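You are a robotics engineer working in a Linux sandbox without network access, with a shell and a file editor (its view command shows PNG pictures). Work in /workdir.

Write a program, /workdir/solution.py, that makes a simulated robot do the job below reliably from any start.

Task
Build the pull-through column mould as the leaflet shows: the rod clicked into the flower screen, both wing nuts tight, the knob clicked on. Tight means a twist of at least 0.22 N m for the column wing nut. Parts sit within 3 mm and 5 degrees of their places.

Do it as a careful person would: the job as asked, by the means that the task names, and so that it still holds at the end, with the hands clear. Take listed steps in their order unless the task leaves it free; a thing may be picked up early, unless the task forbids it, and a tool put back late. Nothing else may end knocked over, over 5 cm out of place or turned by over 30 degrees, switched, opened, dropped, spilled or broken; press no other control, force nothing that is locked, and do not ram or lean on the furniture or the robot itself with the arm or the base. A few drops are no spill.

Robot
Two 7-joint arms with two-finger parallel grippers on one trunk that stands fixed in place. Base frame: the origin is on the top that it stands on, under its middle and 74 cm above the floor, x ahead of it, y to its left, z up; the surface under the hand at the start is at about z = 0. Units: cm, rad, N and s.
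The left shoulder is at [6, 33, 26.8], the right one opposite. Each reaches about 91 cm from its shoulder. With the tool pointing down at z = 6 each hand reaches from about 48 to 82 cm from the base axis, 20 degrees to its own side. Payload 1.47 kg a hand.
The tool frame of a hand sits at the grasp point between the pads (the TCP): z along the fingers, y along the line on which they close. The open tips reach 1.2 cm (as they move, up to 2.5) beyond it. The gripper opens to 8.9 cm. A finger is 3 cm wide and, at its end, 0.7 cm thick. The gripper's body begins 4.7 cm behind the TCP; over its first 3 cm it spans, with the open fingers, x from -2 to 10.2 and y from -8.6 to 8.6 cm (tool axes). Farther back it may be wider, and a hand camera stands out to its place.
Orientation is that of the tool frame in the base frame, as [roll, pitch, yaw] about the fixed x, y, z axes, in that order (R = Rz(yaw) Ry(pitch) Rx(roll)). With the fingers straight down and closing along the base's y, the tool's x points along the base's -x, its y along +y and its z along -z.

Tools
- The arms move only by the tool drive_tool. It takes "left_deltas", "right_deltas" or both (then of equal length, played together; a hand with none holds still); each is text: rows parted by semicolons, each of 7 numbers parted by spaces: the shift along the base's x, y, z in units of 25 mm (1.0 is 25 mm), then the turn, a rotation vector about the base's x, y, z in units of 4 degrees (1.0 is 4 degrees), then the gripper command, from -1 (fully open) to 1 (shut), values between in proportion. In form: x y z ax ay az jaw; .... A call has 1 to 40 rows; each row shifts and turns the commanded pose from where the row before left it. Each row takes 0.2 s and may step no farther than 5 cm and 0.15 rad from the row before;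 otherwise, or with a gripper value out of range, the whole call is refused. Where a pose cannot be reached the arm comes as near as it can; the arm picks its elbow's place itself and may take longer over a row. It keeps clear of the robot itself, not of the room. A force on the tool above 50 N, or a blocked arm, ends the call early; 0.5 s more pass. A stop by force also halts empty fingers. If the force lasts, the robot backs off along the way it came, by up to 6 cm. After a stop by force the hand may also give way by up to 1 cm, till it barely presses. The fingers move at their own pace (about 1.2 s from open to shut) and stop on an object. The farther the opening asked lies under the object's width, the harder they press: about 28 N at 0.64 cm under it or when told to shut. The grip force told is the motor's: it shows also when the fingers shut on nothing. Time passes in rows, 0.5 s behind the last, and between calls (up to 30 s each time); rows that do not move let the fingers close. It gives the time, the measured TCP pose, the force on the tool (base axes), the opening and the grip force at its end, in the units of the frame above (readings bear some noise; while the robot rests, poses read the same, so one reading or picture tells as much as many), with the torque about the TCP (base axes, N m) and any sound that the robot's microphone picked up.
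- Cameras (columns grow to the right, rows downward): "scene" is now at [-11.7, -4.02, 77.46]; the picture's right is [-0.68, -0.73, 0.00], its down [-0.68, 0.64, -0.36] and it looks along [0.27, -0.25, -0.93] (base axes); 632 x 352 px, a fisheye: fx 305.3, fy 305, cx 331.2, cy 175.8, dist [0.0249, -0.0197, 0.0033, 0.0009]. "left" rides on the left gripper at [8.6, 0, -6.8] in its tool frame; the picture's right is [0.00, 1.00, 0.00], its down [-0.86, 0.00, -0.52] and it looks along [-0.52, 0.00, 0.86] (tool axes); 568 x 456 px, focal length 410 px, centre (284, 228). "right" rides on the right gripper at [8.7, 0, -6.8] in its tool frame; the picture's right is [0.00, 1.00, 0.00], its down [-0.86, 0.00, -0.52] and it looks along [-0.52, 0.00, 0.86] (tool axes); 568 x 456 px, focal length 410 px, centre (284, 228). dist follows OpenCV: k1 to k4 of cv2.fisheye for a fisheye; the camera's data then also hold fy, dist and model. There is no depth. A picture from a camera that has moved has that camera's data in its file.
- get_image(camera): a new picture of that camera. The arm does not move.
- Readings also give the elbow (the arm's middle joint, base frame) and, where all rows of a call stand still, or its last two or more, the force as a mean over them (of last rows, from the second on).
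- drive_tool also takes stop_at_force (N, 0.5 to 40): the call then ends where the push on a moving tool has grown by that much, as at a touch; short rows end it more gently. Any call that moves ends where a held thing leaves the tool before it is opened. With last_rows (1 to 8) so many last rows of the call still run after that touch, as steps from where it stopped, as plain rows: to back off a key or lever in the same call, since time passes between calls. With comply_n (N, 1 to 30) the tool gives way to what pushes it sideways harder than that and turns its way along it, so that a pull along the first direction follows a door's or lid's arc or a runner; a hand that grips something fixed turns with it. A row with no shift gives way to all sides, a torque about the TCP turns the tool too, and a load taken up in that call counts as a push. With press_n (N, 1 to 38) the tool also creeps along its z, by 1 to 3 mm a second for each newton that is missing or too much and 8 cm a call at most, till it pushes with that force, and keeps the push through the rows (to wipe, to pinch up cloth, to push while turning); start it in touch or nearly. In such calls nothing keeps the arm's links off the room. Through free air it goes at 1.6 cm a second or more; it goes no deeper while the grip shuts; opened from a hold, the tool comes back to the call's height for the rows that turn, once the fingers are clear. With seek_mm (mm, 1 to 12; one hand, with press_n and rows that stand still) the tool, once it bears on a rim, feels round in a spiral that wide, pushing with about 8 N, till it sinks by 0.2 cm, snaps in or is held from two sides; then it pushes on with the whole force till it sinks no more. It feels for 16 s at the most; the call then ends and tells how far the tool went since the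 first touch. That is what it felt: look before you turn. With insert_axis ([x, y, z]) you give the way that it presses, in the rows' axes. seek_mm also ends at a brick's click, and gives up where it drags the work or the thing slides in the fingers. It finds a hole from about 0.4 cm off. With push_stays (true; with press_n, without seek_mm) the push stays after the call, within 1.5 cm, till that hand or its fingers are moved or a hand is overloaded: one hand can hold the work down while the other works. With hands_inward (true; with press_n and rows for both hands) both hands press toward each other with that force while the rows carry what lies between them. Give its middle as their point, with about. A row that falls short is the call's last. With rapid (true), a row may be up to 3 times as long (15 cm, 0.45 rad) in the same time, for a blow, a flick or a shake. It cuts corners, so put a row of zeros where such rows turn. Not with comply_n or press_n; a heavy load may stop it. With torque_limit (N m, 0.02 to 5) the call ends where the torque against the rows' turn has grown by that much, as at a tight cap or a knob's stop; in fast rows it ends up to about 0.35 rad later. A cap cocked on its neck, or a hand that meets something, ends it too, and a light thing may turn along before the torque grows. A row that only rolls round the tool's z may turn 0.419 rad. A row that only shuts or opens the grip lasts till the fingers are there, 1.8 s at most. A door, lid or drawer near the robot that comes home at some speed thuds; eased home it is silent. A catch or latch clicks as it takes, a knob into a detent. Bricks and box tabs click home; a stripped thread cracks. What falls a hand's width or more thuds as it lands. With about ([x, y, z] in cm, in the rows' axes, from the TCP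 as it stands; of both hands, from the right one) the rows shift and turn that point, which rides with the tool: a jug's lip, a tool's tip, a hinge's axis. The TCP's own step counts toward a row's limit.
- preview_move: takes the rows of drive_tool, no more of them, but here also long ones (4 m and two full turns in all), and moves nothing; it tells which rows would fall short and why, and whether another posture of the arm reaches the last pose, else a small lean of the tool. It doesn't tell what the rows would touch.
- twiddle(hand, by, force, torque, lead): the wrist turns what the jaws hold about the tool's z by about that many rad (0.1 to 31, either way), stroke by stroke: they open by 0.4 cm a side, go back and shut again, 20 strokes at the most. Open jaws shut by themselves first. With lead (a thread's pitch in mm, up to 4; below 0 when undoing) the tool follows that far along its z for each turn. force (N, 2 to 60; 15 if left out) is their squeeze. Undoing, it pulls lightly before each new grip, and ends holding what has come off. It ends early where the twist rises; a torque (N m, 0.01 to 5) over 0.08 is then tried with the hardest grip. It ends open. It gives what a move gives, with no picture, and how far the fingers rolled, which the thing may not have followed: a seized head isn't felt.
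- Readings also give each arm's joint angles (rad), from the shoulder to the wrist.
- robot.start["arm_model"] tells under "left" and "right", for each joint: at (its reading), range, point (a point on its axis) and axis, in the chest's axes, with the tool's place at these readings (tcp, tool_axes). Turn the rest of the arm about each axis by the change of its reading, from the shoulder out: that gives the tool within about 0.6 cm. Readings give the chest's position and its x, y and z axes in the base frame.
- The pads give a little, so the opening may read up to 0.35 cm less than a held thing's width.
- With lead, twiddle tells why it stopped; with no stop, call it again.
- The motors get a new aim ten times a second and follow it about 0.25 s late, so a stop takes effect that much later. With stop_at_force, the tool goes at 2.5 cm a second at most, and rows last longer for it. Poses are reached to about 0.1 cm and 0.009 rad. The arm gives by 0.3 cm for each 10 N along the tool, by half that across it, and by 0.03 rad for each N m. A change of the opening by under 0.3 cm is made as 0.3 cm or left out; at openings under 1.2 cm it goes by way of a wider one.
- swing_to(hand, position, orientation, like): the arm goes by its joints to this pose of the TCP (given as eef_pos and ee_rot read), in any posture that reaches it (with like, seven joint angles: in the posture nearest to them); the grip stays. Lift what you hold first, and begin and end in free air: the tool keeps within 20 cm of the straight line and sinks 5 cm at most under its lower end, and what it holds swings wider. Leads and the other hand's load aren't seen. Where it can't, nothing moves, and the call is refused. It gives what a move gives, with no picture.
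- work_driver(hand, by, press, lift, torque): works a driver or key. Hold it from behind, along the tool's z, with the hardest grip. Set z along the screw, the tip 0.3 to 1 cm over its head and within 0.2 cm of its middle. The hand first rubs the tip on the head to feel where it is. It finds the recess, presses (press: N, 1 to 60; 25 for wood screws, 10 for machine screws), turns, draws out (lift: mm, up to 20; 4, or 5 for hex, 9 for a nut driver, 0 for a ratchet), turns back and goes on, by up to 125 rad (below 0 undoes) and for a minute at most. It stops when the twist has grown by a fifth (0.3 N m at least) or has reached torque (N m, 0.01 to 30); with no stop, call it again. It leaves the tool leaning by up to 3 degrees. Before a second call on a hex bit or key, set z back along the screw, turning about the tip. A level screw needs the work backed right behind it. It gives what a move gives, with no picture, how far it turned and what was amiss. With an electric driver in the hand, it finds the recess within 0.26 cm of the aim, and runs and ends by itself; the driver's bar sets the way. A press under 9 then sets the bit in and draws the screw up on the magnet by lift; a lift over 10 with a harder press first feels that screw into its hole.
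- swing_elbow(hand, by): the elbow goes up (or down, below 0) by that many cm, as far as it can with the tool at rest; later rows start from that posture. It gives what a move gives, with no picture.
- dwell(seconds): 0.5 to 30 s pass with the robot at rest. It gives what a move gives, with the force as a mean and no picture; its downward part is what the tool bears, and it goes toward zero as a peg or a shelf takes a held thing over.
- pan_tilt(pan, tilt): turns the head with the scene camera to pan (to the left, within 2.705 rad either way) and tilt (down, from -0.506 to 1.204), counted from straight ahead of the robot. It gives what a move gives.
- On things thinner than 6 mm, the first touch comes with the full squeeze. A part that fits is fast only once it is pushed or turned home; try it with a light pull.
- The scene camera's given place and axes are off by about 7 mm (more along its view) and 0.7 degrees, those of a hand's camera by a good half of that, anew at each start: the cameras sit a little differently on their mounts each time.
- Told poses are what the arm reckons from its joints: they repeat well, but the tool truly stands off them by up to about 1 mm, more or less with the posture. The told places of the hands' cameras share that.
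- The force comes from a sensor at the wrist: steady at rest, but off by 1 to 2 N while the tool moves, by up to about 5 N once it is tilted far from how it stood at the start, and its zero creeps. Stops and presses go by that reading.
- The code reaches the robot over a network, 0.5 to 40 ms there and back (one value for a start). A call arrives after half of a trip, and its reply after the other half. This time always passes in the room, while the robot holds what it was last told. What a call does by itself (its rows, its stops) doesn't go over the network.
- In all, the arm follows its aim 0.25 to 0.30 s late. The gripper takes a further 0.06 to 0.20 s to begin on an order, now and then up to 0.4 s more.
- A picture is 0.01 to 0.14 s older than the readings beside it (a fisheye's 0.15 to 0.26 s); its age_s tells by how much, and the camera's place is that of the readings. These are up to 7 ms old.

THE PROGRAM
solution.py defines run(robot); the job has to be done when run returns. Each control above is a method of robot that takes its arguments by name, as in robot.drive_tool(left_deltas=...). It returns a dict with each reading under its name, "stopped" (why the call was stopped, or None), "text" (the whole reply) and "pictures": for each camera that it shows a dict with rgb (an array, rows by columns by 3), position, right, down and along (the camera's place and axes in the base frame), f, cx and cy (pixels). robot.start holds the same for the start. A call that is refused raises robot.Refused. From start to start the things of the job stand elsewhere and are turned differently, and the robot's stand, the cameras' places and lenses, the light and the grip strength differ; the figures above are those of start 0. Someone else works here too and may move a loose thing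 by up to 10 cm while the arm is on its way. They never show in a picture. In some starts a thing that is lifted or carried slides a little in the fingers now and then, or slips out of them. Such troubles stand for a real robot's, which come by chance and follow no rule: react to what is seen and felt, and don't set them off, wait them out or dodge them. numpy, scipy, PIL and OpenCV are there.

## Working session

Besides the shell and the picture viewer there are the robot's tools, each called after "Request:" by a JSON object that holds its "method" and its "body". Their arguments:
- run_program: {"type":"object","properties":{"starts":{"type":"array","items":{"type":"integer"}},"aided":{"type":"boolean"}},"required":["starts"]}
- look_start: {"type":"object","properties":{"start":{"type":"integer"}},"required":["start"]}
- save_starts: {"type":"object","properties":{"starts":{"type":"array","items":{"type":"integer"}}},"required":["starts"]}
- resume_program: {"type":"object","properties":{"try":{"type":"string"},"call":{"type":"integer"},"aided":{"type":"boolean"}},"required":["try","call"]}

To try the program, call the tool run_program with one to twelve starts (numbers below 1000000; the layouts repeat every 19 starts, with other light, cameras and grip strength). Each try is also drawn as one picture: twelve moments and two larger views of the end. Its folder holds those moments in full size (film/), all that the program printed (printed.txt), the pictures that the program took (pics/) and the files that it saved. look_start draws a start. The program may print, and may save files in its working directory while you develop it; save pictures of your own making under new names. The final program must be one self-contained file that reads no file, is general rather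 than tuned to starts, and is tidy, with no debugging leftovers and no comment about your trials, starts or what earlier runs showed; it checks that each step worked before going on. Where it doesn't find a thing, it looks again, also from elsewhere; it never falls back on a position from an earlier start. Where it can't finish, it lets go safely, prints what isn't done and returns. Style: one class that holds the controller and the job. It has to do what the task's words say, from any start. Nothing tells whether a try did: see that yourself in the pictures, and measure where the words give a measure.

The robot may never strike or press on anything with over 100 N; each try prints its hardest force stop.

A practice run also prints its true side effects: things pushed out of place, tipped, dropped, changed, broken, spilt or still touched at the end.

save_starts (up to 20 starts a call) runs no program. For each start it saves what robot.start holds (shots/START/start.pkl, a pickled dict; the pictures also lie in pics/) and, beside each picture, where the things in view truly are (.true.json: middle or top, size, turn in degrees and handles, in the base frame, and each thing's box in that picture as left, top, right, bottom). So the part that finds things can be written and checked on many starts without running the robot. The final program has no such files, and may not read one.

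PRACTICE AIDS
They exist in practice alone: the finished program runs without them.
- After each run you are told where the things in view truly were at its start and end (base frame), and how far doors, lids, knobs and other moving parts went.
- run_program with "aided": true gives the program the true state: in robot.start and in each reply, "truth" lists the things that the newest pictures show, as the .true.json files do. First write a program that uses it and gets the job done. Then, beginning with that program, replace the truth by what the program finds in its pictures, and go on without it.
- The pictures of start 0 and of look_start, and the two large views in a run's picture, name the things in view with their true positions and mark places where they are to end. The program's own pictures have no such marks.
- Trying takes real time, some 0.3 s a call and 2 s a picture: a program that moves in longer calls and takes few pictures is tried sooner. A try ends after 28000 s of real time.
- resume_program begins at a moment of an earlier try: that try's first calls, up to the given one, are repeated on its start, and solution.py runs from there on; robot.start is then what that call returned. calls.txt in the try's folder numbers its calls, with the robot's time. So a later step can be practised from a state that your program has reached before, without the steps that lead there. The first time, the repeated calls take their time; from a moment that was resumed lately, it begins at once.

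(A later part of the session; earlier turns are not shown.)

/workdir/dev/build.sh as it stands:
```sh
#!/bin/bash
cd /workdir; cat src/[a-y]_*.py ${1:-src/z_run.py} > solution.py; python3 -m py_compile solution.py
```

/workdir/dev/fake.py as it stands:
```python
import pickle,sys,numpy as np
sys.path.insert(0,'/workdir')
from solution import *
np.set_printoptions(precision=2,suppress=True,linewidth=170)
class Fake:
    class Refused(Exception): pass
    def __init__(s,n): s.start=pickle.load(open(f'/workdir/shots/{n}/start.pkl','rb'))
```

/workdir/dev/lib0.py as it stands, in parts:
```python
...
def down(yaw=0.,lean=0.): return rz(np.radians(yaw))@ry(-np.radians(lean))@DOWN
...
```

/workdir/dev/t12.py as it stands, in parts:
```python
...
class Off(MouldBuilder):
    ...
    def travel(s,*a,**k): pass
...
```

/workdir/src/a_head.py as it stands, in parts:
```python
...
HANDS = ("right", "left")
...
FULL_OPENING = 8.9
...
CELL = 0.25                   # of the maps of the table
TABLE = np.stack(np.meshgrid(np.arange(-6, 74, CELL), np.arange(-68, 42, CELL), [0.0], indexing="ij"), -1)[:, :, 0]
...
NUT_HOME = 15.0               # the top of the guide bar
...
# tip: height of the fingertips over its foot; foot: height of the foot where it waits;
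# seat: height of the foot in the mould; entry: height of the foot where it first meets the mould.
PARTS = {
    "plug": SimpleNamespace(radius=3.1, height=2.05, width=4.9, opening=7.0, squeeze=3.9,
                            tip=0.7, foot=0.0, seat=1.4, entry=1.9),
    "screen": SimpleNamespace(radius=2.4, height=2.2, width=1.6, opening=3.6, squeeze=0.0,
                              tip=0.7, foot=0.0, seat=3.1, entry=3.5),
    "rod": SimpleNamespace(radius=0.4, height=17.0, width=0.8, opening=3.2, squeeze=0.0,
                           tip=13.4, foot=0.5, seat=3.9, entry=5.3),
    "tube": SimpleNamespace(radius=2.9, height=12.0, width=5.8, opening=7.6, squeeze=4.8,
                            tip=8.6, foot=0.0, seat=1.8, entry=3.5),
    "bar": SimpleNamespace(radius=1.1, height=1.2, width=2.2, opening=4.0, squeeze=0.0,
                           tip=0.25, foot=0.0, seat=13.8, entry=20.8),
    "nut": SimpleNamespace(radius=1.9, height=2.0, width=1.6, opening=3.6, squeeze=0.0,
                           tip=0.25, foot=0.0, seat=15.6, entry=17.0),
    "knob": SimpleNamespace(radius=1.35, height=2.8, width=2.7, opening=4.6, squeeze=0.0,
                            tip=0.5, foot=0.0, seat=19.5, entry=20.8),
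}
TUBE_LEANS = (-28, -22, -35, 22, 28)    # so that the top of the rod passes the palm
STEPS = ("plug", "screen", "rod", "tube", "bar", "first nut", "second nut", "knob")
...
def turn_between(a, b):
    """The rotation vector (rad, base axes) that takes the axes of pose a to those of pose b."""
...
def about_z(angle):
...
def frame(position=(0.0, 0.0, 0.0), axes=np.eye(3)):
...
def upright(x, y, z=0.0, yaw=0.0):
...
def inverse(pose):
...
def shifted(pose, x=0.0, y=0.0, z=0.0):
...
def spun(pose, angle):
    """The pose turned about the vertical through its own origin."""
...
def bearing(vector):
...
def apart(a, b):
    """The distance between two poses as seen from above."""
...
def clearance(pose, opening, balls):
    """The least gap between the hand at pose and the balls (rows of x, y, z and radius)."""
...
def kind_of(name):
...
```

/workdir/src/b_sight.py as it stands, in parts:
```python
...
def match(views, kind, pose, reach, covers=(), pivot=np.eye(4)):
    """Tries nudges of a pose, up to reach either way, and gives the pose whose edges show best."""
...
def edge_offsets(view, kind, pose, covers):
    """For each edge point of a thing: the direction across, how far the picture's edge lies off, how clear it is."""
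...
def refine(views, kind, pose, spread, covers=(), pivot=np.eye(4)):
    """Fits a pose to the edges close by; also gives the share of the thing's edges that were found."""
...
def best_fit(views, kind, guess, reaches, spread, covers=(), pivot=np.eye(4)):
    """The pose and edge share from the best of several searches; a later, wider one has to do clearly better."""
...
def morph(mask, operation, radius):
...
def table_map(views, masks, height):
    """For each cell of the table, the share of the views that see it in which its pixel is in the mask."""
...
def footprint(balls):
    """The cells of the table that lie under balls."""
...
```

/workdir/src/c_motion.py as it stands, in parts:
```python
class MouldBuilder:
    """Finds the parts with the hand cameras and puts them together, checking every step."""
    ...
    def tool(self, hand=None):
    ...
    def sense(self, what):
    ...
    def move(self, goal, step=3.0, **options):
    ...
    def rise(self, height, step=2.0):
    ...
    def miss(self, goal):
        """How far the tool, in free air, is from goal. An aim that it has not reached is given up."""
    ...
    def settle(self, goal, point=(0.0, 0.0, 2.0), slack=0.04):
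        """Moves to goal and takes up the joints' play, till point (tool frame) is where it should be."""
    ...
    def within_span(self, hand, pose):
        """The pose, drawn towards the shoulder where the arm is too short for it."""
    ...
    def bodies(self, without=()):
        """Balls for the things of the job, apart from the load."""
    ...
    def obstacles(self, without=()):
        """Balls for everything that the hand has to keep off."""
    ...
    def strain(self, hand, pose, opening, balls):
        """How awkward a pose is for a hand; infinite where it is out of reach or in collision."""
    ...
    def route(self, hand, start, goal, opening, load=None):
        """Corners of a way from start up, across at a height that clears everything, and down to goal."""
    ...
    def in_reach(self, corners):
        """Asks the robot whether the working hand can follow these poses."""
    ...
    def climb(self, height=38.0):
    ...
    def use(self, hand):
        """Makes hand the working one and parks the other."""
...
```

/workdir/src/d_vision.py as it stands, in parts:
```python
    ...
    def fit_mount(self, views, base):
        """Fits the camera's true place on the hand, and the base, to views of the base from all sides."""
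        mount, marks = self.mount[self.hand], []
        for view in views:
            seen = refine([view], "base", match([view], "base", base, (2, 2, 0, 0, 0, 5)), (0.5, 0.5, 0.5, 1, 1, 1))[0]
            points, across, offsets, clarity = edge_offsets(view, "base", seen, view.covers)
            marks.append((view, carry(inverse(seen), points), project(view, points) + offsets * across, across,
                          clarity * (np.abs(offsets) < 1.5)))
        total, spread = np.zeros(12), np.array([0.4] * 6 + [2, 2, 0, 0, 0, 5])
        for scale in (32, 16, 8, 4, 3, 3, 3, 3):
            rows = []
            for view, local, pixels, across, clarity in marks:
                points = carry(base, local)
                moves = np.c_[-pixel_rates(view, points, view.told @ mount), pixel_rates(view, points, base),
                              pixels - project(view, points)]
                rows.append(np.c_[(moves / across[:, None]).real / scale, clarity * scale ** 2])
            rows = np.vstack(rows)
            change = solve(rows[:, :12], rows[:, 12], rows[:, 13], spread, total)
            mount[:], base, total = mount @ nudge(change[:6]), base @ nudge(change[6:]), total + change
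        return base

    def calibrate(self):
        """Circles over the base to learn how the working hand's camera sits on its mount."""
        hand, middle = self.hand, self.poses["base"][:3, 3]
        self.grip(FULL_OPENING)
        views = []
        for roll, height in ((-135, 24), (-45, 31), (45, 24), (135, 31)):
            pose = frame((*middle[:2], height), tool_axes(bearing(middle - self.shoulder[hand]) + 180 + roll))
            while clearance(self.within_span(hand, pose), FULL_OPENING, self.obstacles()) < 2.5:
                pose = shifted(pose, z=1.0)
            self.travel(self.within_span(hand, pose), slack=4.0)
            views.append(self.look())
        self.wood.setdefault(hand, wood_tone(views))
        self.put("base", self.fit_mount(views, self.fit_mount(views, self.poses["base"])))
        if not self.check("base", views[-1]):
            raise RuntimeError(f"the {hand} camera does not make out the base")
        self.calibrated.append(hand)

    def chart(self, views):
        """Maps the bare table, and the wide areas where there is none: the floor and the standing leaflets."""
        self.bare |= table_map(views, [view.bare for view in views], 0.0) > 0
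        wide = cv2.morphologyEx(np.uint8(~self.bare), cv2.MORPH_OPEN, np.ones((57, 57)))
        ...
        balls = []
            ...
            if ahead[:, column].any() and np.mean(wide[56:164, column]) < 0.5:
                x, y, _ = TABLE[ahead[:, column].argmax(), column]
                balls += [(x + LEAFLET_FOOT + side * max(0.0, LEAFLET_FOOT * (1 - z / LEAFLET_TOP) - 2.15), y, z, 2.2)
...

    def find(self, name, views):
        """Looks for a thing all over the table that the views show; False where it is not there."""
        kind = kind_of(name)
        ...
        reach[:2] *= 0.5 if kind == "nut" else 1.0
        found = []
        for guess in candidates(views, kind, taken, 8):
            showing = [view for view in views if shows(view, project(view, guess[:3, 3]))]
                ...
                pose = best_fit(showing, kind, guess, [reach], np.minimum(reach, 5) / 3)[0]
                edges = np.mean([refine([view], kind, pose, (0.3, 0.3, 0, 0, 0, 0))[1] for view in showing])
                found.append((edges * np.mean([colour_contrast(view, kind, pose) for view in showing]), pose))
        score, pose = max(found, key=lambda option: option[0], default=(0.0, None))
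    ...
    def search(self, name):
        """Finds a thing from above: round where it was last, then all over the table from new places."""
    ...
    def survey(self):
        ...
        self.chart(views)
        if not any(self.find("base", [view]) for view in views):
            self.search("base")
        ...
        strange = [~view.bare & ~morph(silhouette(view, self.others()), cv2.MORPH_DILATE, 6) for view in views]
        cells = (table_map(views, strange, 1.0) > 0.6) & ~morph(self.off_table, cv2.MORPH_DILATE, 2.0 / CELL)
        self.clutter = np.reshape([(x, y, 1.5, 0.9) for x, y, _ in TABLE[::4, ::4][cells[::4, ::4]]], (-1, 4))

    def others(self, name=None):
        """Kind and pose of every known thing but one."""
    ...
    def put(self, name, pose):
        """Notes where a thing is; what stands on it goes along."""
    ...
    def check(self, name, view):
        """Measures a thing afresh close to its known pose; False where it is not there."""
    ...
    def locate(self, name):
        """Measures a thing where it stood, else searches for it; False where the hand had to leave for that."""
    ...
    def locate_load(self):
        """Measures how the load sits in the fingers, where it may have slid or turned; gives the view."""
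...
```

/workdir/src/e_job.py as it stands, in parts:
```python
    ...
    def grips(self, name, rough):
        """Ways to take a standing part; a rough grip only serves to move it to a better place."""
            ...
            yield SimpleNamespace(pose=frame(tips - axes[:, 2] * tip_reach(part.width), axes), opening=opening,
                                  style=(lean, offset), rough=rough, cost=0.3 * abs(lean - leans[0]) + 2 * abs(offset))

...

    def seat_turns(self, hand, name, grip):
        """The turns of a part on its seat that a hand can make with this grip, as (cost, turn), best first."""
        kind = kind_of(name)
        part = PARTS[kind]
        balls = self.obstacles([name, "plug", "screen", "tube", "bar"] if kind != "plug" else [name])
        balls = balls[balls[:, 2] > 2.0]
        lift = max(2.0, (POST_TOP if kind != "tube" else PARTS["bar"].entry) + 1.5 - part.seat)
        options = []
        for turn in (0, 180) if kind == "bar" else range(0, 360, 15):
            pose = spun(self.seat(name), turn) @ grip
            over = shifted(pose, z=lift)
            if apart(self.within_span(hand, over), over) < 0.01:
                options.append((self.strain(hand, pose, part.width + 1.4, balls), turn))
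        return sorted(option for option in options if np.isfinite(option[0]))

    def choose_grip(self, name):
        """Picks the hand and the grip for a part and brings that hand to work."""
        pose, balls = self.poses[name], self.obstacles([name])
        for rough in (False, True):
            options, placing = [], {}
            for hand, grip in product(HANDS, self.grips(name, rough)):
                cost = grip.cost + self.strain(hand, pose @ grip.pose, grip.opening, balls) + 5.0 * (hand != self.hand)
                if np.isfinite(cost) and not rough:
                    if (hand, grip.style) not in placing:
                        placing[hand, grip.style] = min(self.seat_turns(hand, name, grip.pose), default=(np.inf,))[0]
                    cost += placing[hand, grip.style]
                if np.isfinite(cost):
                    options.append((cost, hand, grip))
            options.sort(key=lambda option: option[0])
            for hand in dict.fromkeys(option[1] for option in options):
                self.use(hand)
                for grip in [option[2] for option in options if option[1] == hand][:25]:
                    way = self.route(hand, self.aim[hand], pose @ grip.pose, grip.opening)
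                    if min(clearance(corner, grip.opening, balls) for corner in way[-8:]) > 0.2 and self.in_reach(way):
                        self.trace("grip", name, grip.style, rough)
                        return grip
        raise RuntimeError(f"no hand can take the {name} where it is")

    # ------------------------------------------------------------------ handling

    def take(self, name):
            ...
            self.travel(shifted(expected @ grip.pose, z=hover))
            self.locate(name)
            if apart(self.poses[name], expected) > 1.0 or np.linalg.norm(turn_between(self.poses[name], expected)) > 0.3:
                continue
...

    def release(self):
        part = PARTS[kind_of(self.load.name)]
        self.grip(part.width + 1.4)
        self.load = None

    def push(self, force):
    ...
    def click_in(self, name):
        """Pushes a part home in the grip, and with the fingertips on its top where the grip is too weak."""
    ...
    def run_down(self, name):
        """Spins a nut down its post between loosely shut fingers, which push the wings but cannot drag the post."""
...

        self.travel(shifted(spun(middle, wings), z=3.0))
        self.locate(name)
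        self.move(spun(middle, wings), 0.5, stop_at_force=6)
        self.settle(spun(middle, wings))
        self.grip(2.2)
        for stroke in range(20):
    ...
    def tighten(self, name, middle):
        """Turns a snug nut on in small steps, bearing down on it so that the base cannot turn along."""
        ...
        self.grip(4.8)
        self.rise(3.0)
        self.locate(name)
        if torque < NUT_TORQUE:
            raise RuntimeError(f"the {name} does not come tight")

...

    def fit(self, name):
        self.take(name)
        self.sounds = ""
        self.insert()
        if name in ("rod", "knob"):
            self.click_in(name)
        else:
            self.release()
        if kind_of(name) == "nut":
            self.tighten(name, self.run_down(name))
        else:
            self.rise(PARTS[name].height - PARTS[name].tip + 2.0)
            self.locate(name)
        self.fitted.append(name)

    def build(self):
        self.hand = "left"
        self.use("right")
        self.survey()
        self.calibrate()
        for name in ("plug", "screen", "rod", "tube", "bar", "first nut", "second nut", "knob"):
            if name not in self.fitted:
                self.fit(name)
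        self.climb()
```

View /workdir/dev/m.png

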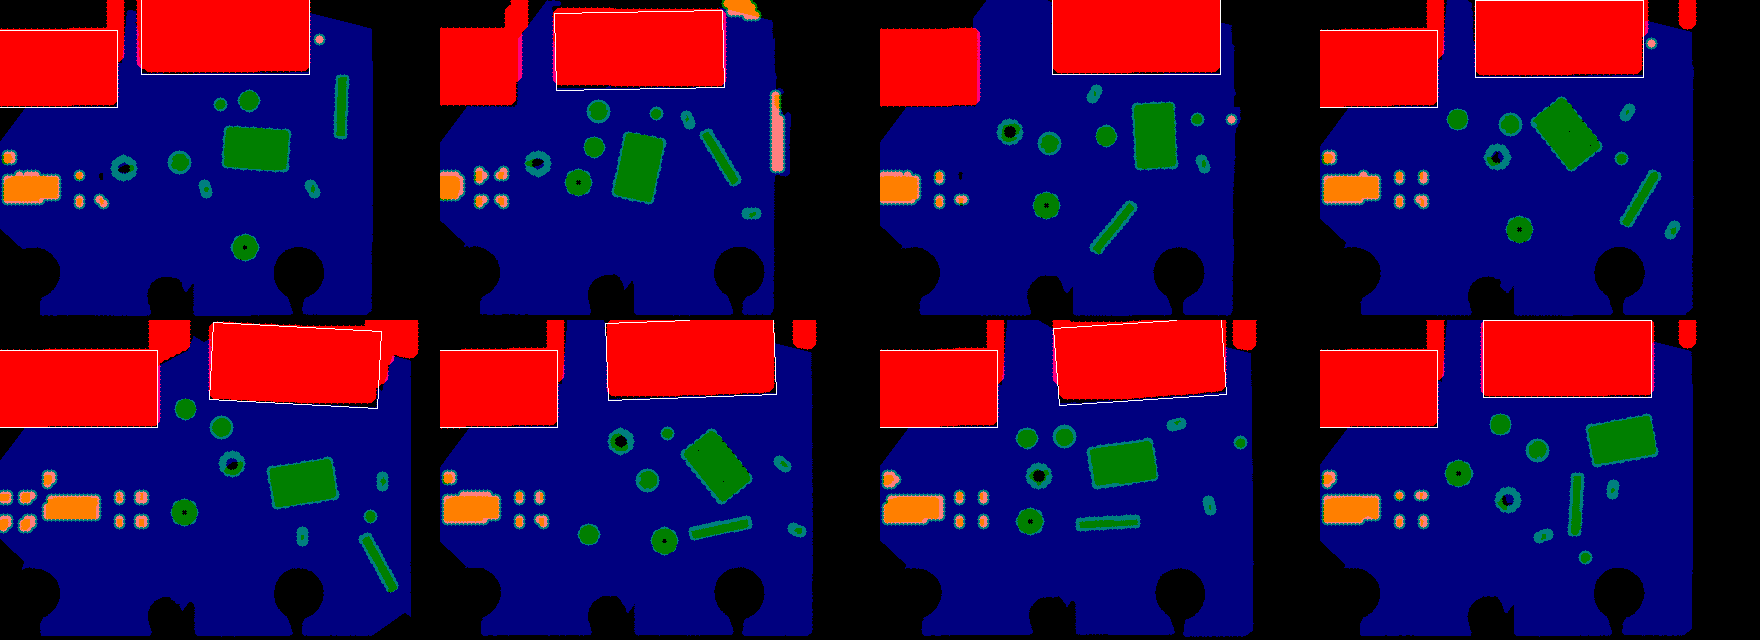

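```bash
cd /workdir && python3 - <<'E'
p='src/d_vision.py'; s=open(p).read()
s=s.replace('''        if not any(self.find("base", [view]) for view in views):''','''        if not self.find("base", views):''')
s=s.replace('''                edges = np.mean([refine([view], kind, pose, (0.3, 0.3, 0, 0, 0, 0))[1] for view in showing])
''','''                edges = np.mean([best_fit([view], kind, pose, [play], play)[1] for view in showing])
''')
s=s.replace('''        found = []
''','''        play = np.array((1, 1, 0, 0, 0, 0)) * (0.3 if self.hand in self.calibrated else 1.5)
        found = []
''')
s=s.replace('''        self.put("base", self.fit_mount(views, self.fit_mount(views, self.poses["base"])))
        if not self.check("base", views[-1]):
            raise RuntimeError(f"the {hand} camera does not make out the base")
        self.calibrated.append(hand)
''','''        for done in range(6):
            self.put("base", self.fit_mount(views, self.poses["base"]))
            share = refine(views, "base", self.poses["base"], np.zeros(6), self.others("base"))[1]
            self.trace("calibrate", "base", share, self.poses["base"])
            if done and share > 0.5:
                self.calibrated.append(hand)
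                return
        self.mount[hand][:] = np.eye(4)
        raise RuntimeError(f"the {hand} camera does not make out the base")
''')
s=s.replace('''            seen = refine([view], "base", match([view], "base", base, (2, 2, 0, 0, 0, 5)), (0.5, 0.5, 0.5, 1, 1, 1))[0]
            points, across, offsets, clarity = edge_offsets(view, "base", seen, view.covers)''','''            seen = best_fit([view], "base", base, [(2, 2, 0, 0, 0, 5)], (0.5, 0.5, 0.5, 1, 1, 1), covers)[0]
            points, across, offsets, clarity = edge_offsets(view, "base", seen, view.covers + covers)''')
s=s.replace("mount, marks = self.mount[self.hand], []",'mount, covers, marks = self.mount[self.hand], self.others("base"), []')
s=s.replace('''        cells = (table_map(views, strange, 1.0) > 0.6) & ~morph(self.off_table, cv2.MORPH_DILATE, 2.0 / CELL)
''','''        cells = (table_map(views, strange, 1.5) > 0.6) & ~morph(self.off_table, cv2.MORPH_DILATE, 2.0 / CELL)
        cells = morph(morph(cells, cv2.MORPH_OPEN, 1), cv2.MORPH_DILATE, 2)
''')
s=s.replace("x, y, _ = TABLE[ahead[:, column].argmax(), column]","x, y, _ = TABLE[ahead[:, column].argmax() - 2, column]")
open(p,'w').write(s)

p='src/e_job.py'; s=open(p).read()
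a=s.index('    def seat_turns('); b=s.index('    def release(')
s=s[:a]+'''    def seat_turns(self, hand, name, grip):
        """The turns of a part on its seat that a hand can make with this grip, as (cost, turn), best first."""
        part = PARTS[kind_of(name)]
        balls = self.obstacles([name, *{"plug", "screen", "tube", "bar"} & set(self.fitted)])
        balls = balls[balls[:, 2] > 2.0]
        options = []
        for turn in (0, 180) if name == "bar" else range(0, 360, 15):
            pose = spun(self.seat(name), turn) @ grip
            over = shifted(pose, z=part.over - part.seat)
            if apart(self.within_span(hand, over), over) < 0.01:
                options.append((self.strain(hand, pose, part.width + 1.2, balls), turn))
        return sorted(option for option in options if np.isfinite(option[0]))

    def seat_turn(self, name, grip):
        """The best of these turns that the robot says the working hand can reach, or None."""
        load = SimpleNamespace(name=name, pose=inverse(grip))
        for _, turn in self.seat_turns(self.hand, name, grip)[:8]:
            goal = spun(self.seat(name), turn) @ grip
            if self.in_reach(self.route(self.hand, self.aim[self.hand], goal, PARTS[kind_of(name)].width, load)):
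                return turn
        return None

    def choose_grip(self, name, failed):
        """Picks the hand and the grip for a part, unlike the failed tool poses, and brings that hand to work."""
        pose, balls = self.poses[name], self.obstacles([name])
        for rough in (False, True):
            options, placing = [], {}
            for hand, grip in product(HANDS, self.grips(name, rough)):
                cost = grip.cost + self.strain(hand, pose @ grip.pose, grip.opening, balls) + 5.0 * (hand != self.hand)
                if np.isfinite(cost) and not rough:
                    if (hand, grip.style) not in placing:
                        placing[hand, grip.style] = min(self.seat_turns(hand, name, grip.pose), default=(np.inf,))[0]
                    cost += placing[hand, grip.style]
                if np.isfinite(cost):
                    cost += sum(15.0 for old in failed if np.linalg.norm(turn_between(old, pose @ grip.pose)) < 0.6)
                    options.append((cost, hand, grip))
            options.sort(key=lambda option: option[0])
            for hand in dict.fromkeys(option[1] for option in options):
                self.use(hand)
                useless = []
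                for grip in [option[2] for option in options if option[1] == hand][:60]:
                    if grip.style in useless:
                        continue
                    way = self.route(hand, self.aim[hand], pose @ grip.pose, grip.opening)
                    if min(clearance(corner, grip.opening, balls) for corner in way[-8:]) > 0.2 and self.in_reach(way):
                        if rough or self.seat_turn(name, grip.pose) is not None:
                            self.trace("grip", name, grip.style, rough)
                            return grip
                        useless.append(grip.style)
        raise RuntimeError(f"no hand can take the {name} where it is")

    # ------------------------------------------------------------------ handling

    def still_there(self, name, slack):
        """Looks at a part again; False where it has been moved."""
        expected = self.poses[name]
        return (self.locate(name) and apart(self.poses[name], expected) < slack
                and np.linalg.norm(turn_between(self.poses[name], expected)) < 0.4 * slack)

    def take(self, name):
        """Picks a part up, looking at it again on the way in case it has been moved."""
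        part, failed = PARTS[kind_of(name)], []
        for _ in range(8):
            grip = self.choose_grip(name, failed)
            hover = part.height - part.tip + 2.0
            self.grip(grip.opening)
            self.travel(shifted(self.poses[name] @ grip.pose, z=hover), slack=1.5)
            if not self.still_there(name, 1.0):
                continue
            goal = self.poses[name] @ grip.pose
            self.move(shifted(goal, z=hover - 1.0))
            if not self.move(shifted(goal, z=0.3), 0.5, stop_at_force=6) or self.miss(shifted(goal, z=0.3)) > 0.5:
                failed.append(goal)
            else:
                self.settle(goal)
                if not self.still_there(name, 0.3):
                    continue
                self.grip(part.squeeze)
                if -0.45 < self.sense("width") - part.width < 0.45 + grip.opening - part.opening:
                    self.load = SimpleNamespace(name=name, pose=inverse(self.tool()) @ self.poses[name])
                    self.load.pose[1, 3] = 0.0
                    self.rise(4.5, 1.0)
                    if not grip.rough:
                        return
                    self.set_aside()
                    continue
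                self.grip(grip.opening)
            self.move(shifted(goal, z=hover))
            self.locate(name)
        raise RuntimeError(f"could not get hold of the {name}")

    def holding_at(self, place, height=0.0):
        """The tool's pose that holds the load at a height over a place."""
        return shifted(place, z=height) @ inverse(self.load.pose)

    def free_places(self):
        """Places where the load can be stood down and both hands can get at it, best first."""
        if self.load.name == "rod":
            return [shifted(self.poses["rest"], z=PARTS["rod"].foot)]
        free = self.bare & ~self.off_table & ~footprint(self.obstacles())
        room = np.minimum(ndimage.distance_transform_edt(free) * CELL, 10.0)[::12, ::12].ravel()
        places = TABLE[::12, ::12].reshape(-1, 3)
        cost = 0.05 * np.linalg.norm(places - self.tool()[:3, 3], axis=1) - room
        cost += 0.1 * np.linalg.norm(places - (32, 0, 0), axis=1)
        return [frame(place) for place in places[cost.argsort()[:30]]]

    def set_aside(self):
        """Stands the load down on a free place."""
        name, hand = self.load.name, self.hand
        part = PARTS[kind_of(name)]
        balls, opening = self.obstacles(), min(FULL_OPENING, self.sense("width") + 2.0)
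        self.locate_load()
        for free in self.free_places():
            cost, turn = min((self.strain(hand, self.holding_at(spun(free, turn)), opening, balls), turn)
                             for turn in range(0, 360, 30))
            place = spun(free, turn)
            if np.isfinite(cost) and self.in_reach(self.route(hand, self.aim[hand], self.holding_at(place), opening)):
                self.travel(self.holding_at(place, 5.0), slack=1.5)
                self.locate_load()
                self.settle(self.holding_at(place, 4.0), self.load.pose[:3, 3])
                self.move(self.holding_at(place, -0.4), 0.3, stop_at_force=5)
                self.load, self.poses[name] = None, place
                self.grip(opening)
                self.rise(part.height - part.tip + 2.0)
                self.locate(name)
                return
        raise RuntimeError(f"there is no room to put the {name} down")

    def bring_over(self):
        """Carries the load to just over its seat; gives the turn with which it is to go on."""
        name = self.load.name
        part = PARTS[kind_of(name)]
        for _ in range(3):
            self.locate_load()
            turn = self.seat_turn(name, inverse(self.load.pose))
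            if turn is None:
                break
            above = self.holding_at(spun(self.seat(name), turn), part.over - part.seat + 2.5)
            self.travel(self.within_span(self.hand, above), slack=1.5)
            if self.check("base", self.locate_load()):
                self.move(self.holding_at(spun(self.seat(name), turn), part.over - part.seat))
                return turn
            self.search("base")
        raise RuntimeError(f"the {self.hand} hand cannot bring the {name} to the mould")

    def insert(self):
        """Lowers the load into the mould till it is felt to stand on its seat."""
        name = self.load.name
        part = PARTS[kind_of(name)]
        turn, near = self.bring_over(), part.entry - part.seat + 0.5
        self.move(self.holding_at(spun(self.seat(name), turn), near + 0.7), 0.5, stop_at_force=6)
        for ahead, across in ((0, 0), (0, 0), (0.2, 0), (-0.2, 0), (0, 0.2), (0, -0.2), (0.45, 0), (-0.45, 0)):
            self.check("base", self.locate_load())
            seat = spun(self.seat(name), turn)
            aim = shifted(seat, *about_z(bearing(-self.tool()[:3, 0])) @ (ahead, across, 0))
            self.settle(self.holding_at(aim, near), self.load.pose[:3, 3])
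            for force in (5, 9):
                self.move(self.holding_at(aim, -0.6), 0.2, stop_at_force=force)
                gap = (self.tool() @ self.load.pose)[2, 3] - part.seat
                self.trace("gap", name, gap)
                if gap < 0.25:
                    self.poses[name] = seat
                    return
            self.move(self.holding_at(aim, near + 0.7), 0.5)
        raise RuntimeError(f"the {name} does not go down onto its seat")

'''+s[b:]
s=s.replace('''        part = PARTS[kind_of(self.load.name)]
        self.grip(part.width + 1.4)
        self.load = None
''','''        part, self.load = PARTS[kind_of(self.load.name)], None
        self.grip(part.width + 1.2)
''')
s=s.replace('''        self.travel(shifted(spun(middle, wings), z=3.0))
        self.locate(name)
''','''        self.travel(shifted(spun(middle, wings), z=3.0))
        if not self.check(name, self.look()):
            raise RuntimeError(f"the {name} is not on its post")
        middle[:2, 3] = self.poses[name][:2, 3]
''')
s=s.replace('''        self.locate(name)
        self.settle(shifted(spun(middle, wings), z=-0.4))''','''        self.poses[name] = upright(*middle[:2, 3], NUT_HOME, bearing(middle[:3, 0]) + wings)
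        self.check(name, self.look())
        self.settle(shifted(spun(middle, wings), z=-0.4))''')
s=s.replace('''        self.rise(3.0)
        self.locate(name)
''','''        self.rise(3.0)
        self.poses[name] = spun(self.poses[name], -turned)
        self.check(name, self.look())
''')
a=s.index('    def fit(self')
s=s[:a]+'''    def fit(self, name):
        """Takes one part from the table to its place in the mould and fastens it there."""
        self.take(name)
        self.sounds = ""
        self.insert()
        if name in ("rod", "knob"):
            self.click_in(name)
        else:
            self.release()
        if kind_of(name) == "nut":
            self.tighten(name, self.run_down(name))
        else:
            self.rise(PARTS[name].height - PARTS[name].tip + 2.0)
            self.check(name, self.look())
        self.fitted.append(name)

    def let_go(self):
        """Lifts the hand clear, and puts down what it still holds."""
        if self.load:
            self.climb(self.tool()[2, 3] + 3.0)
            self.set_aside()
        elif self.sense("gripper_force") > 3.0:
            self.grip(min(FULL_OPENING, self.sense("width") + 2.0))
        self.climb()

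    def persist(self, step, name=None):
        """Does a step, starting it afresh where it goes wrong."""
        for tries_left in (3, 2, 1, 0):
            try:
                if tries_left < 3:
                    self.let_go()
                    if name:
                        self.search(name)
                return step(name) if name else step()
            except (RuntimeError, self.robot.Refused) as trouble:
                if not tries_left:
                    raise
                print(f"Trying again: {trouble}.")

    def build(self):
        try:
            self.hand = "left"
            self.use("right")
            self.persist(self.survey)
            for name in STEPS:
                self.persist(self.fit, name)
        except (RuntimeError, self.robot.Refused) as trouble:
            print(f"Stopped: {trouble}. Not done: {', '.join(name for name in STEPS if name not in self.fitted)}.")
        try:
            self.let_go()
        except (RuntimeError, self.robot.Refused) as trouble:
            print(f"The hand is not clear: {trouble}.")
'''
open(p,'w').write(s)

p='src/a_head.py'; s=open(p).read()
for e,o in (('entry=1.9','14.5'),('seat=3.1, entry=3.5','14.5'),('entry=5.3','6.8'),('seat=1.8, entry=3.5','22.3'),('seat=13.8, entry=20.8','22.3'),('entry=17.0','18.5'),('seat=19.5, entry=20.8','22.3')):
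    assert e+')' in s; s=s.replace(e+')',f'{e}, over={o})')
s=s.replace("entry: height of the foot where it first meets the mould.","entry: where it first meets the mould;\n# over: from where it is lowered straight down.")
open(p,'w').write(s)
E
cat > src/z_run.py <<'E'


def run(robot):
    MouldBuilder(robot).build()
E
cat > dev/z_log.py <<'E'


import pickle, time, traceback
class Logged(MouldBuilder):
    log=[]; steps=[]
    def note(self,r):
        super().note(r); h=self.hand
        self.steps.append(dict(t=r['time'],hand=h,tool=self.tool(),aim=self.aim[h],load=self.load and self.load.name,w=r[h+'_width'],g=r[h+'_gripper_force'],F=r[h+'_force'],T=r[h+'_ft_torque'],q=r[h+'_joint angles'],truth=r.get('truth'),heard=r.get('heard'),stopped=r['stopped'],call=self.robot.calls))
        if r.get('heard') and 'snap' not in r['heard']: print('HEARD',r['heard'],r['time'])
    def trace(self,*a):
        self.steps[-1].setdefault('trace',[]).append(a)
    def look(self):
        v=super().look()
        self.log.append(dict(hand=self.hand,tool=self.tool(),w=float(self.sense('width')),truth=self.robot.last.get('truth'),t=self.reading['time'],load=self.load and (self.load.name,self.load.pose.copy()),poses=dict(self.poses),step=len(self.steps)-1,call=self.robot.calls))
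        return v
    def fit(self,name):
        self.states.append((self.robot.calls,name,pickle.dumps({k:v for k,v in vars(self).items() if k not in('robot','reading','states')})))
        super().fit(name)
class Counted:
    def __init__(s,r): s.r=r; s.calls=0; s.start=r.start; s.Refused=r.Refused
    def __getattr__(s,n):
        def f(**k):
            s.calls+=1; s.last=getattr(s.r,n)(**k); return s.last
        return f
def run(robot):
    m=Logged(Counted(robot)); m.states=[]; t=time.time()
    try: m.build()
    except Exception as e: print(traceback.format_exc()[-400:])
    pickle.dump((m.log,m.steps,m.mount,m.wood,m.states),open('log.pkl','wb')); print('done',len(m.fitted),round(time.time()-t))
E
cat > dev/plan.py <<'E'
from v1 import *
from fake import Fake
import time,os
for n in range(19):
    if not os.path.exists(f'/tmp/state{n}.pkl'): continue
    m=MouldBuilder(Fake(n)); vars(m).update(pickle.load(open(f'/tmp/state{n}.pkl','rb'))); t=time.time()
    for k in STEPS[:3]: m.poses[k]=m.seat(k); m.fitted.append(k)
    balls=m.obstacles(['tube']); out=f'{n:2d}'
    for h in HANDS:
        out+=' '+h[0]+':'
        for lean in TUBE_LEANS:
            G=[g for g in m.grips('tube',False) if g.style[0]==lean]
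            c=min(m.strain(h,m.poses['tube']@g.pose,g.opening,balls) for g in G); S=m.seat_turns(h,'tube',G[0].pose)
            out+=f" {lean}[{c:.0f} {S[0][0] if S else np.inf:.0f}/{len(S)}]" if np.isfinite(c) and S else f' {lean}-'
    print(out,round(time.time()-t,1))
E
dev/build.sh dev/z_log.py; cd dev; python3 plan.py; export OMP_NUM_THREADS=1; python3 t12.py 1 | cut -c1-100
```

```text
 1 r: -28[0 10/3] -22[0 11/10] -35[0 10/1] 22[0 11/10] 28[0 10/4] l: -28[0 10/2] -22[0 11/5] -35[0 9/1] 22[0 12/3] 28[0 10/2] 0.1
 2 r: -28[0 10/3] -22[0 11/10] -35[0 9/1] 22[0 11/10] 28[0 10/3] l: -28[0 10/3] -22[0 11/6] -35[0 9/2] 22[0 11/7] 28[0 10/2] 0.1
 3 r: -28[0 10/3] -22[0 11/9] -35[0 8/1] 22[0 11/10] 28[0 10/4] l: -28[0 10/4] -22[0 11/8] -35[0 8/2] 22[0 11/9] 28[0 10/4] 0.1
 4 r: -28[0 11/2] -22- -35[0 9/2] 22[0 11/5] 28[0 10/3] l: -28[1 10/3] -22[0 11/7] -35[1 9/2] 22[0 11/5] 28[0 10/3] 0.1
 5 r: -28[0 10/3] -22[0 11/6] -35[0 9/2] 22[0 11/8] 28[0 10/3] l: -28[0 10/2] -22[0 11/2] -35[0 8/1] 22[0 12/2] 28[0 12/2] 0.1
 6 r: -28[0 11/2] -22- -35[0 9/2] 22[0 11/5] 28[0 10/3] l: -28[0 10/1] -22[0 11/2] -35[0 8/1] 22[0 12/2] 28[0 12/1] 0.1
 7 r: -28[0 10/3] -22[0 11/6] -35[0 9/2] 22[0 11/7] 28[0 10/3] l: -28[0 10/2] -22[0 11/5] -35[0 8/1] 22[0 11/5] 28[0 12/1] 0.1
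 8 r: -28[0 11/3] -22[0 11/9] -35[0 11/1] 22[0 11/10] 28[0 10/4] l: -28[0 10/2] -22[0 11/5] -35[0 8/1] 22[0 12/4] 28[0 11/2] 0.1
10 r: -28[0 13/2] -22[0 11/10] -35- 22[0 11/10] 28[0 10/3] l: -28[0 12/1] -22[0 11/4] -35- 22[0 13/1] 28- 0.1
11 r: -28[0 10/4] -22[0 11/8] -35[0 9/2] 22[0 11/9] 28[0 10/4] l: -28[0 10/4] -22[0 11/9] -35[0 8/2] 22[0 11/10] 28[0 10/4] 0.2
12 r: -28[0 10/3] -22[0 11/7] -35[0 9/2] 22[0 11/8] 28[0 10/4] l: -28[0 10/1] -22[0 11/2] -35[0 8/1] 22[0 12/2] 28- 0.1
14 r: -28[0 10/3] -22[0 11/8] -35[0 9/1] 22[0 11/9] 28[0 10/4] l: -28[0 10/3] -22[0 11/10] -35- 22[0 11/10] 28[0 10/3] 0.1
15 r: -28[0 10/3] -22[0 11/10] -35[0 9/1] 22[0 11/10] 28[0 10/3] l: -28[0 10/2] -22[0 11/5] -35[0 9/1] 22[0 12/2] 28[0 10/2] 0.1
16 r: -28[0 10/4] -22[0 11/8] -35[0 9/2] 22[0 11/9] 28[0 10/4] l: -28[0 10/3] -22[0 11/9] -35[0 8/1] 22[0 11/10] 28[0 11/3] 0.1
17 r: -28[0 10/3] -22[0 11/10] -35[0 8/1] 22[0 11/10] 28[0 10/3] l: -28[0 12/1] -22- -35- 22- 28- 0.1
18 r: -28[0 10/2] -22[0 12/5] -35[0 9/1] 22[0 11/5] 28[0 10/3] l: -28[0 10/2] -22[0 11/5] -35[0 10/1] 22[0 11/5] 28[0 10/2] 0.1
2 bas 0.70/0.2 bas 0.81/0.1 bas 0.81/0.1 plu 0.74/0.2 scr 0.66/0.1 kno 0.57/0.2 bar 0.61/0.2 res 0.5
4 bas 0.66/0.4 bas 0.82/0.1 bas 0.82/0.1 plu 0.70/0.1 scr 0.66/0.1 kno 0.56/0.2 bar 0.67/0.1 res 0.5
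6 bas 0.67/0.3 bas 0.77/0.1 bas 0.77/0.1 plu 0.70/0.3 scr 0.63/0.2 kno 0.52/0.2 bar 0.55/0.3 res 0.4
8 bas 0.50/0.4 bas 0.69/0.1 bas 0.72/0.1 plu 0.69/0.3 scr 0.62/0.3 kno 0.38/0.3 bar 0.62/0.2 res 0.4
11 bas 0.71/0.2 bas 0.83/0.1 bas 0.83/0.1 plu 0.65/0.1 scr 0.64/0.2 kno 0.60/0.1 bar 0.62/0.1 res 0.
14 bas 0.68/0.1 bas 0.76/0.1 bas 0.76/0.1 plu 0.71/0.3 scr 0.60/0.2 kno 0.46/0.2 bar 0.58/0.3 res 0.
16 bas 0.67/0.3 bas 0.80/0.1 bas 0.80/0.1 plu 0.69/0.1 scr 0.65/0.1 kno 0.58/0.0 bar 0.50/0.1 res 0.
18 bas 0.61/0.2 bas 0.78/0.0 bas 0.78/0.0 plu 0.72/0.2 scr 0.64/0.2 kno 0.50/0.2 bar 0.57/0.1 res 0.
```

```bash
cd /workdir/dev && python3 - <<'E'
from v1 import *
from fake import Fake
m=MouldBuilder(Fake(2)); vars(m).update(pickle.load(open(f'/tmp/state2.pkl','rb')))
for k in STEPS[:3]: m.poses[k]=m.seat(k); m.fitted.append(k)
print(PARTS['tube'])
for lean in TUBE_LEANS:
    g=[g for g in m.grips('tube',False) if g.style[0]==lean][0]
    for only in ('rod','base'):
        B=m.bodies([n for n in m.poses if n!=only]); B=B[B[:,2]>2]
        print(lean,only,np.array([clearance(spun(m.seat('tube'),t)@g.pose,7,B) for t in range(0,91,15)]))
E
```

```text
namespace(radius=2.9, height=12.0, width=5.8, opening=7.6, squeeze=4.8, tip=8.6, foot=0.0, seat=1.8, entry=3.5, over=22.3)
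-28 rod [1.03 1.03 1.03 1.03 1.03 1.03 1.03]
-28 base [ 0.27  0.09 -0.44 -0.41 -0.8  -0.3   0.44]
-22 rod [0.35 0.35 0.35 0.35 0.35 0.35 0.35]
-22 base [ 1.01  0.82  0.27 -0.39 -0.64 -0.52  0.12]
-35 rod [1.74 1.74 1.74 1.74 1.74 1.74 1.74]
-35 base [-0.61 -0.77 -0.91 -0.68 -0.79 -0.3   0.55]
22 rod [0.35 0.35 0.35 0.35 0.35 0.35 0.35]
22 base [ 1.01  0.82  0.27 -0.39 -0.64 -0.52  0.12]
28 rod [1.03 1.03 1.03 1.03 1.03 1.03 1.03]
28 base [ 0.27  0.09 -0.44 -0.41 -0.8  -0.3   0.44]
```

```bash
cd /workdir && sed -i 's/tip=8.6, foot/tip=9.0, foot/; s/^TUBE_LEANS = .*/TUBE_LEANS = (-25, 25, -35)   # so that the top of the rod passes the palm/' src/a_head.py && sed -i 's/cost=0.3 \* abs(lean - leans\[0\])/cost=0.3 * (abs(lean) - abs(leans[0])) + (lean > 0)/' src/e_job.py && dev/build.sh dev/z_log.py
```

```text
(no output)
```

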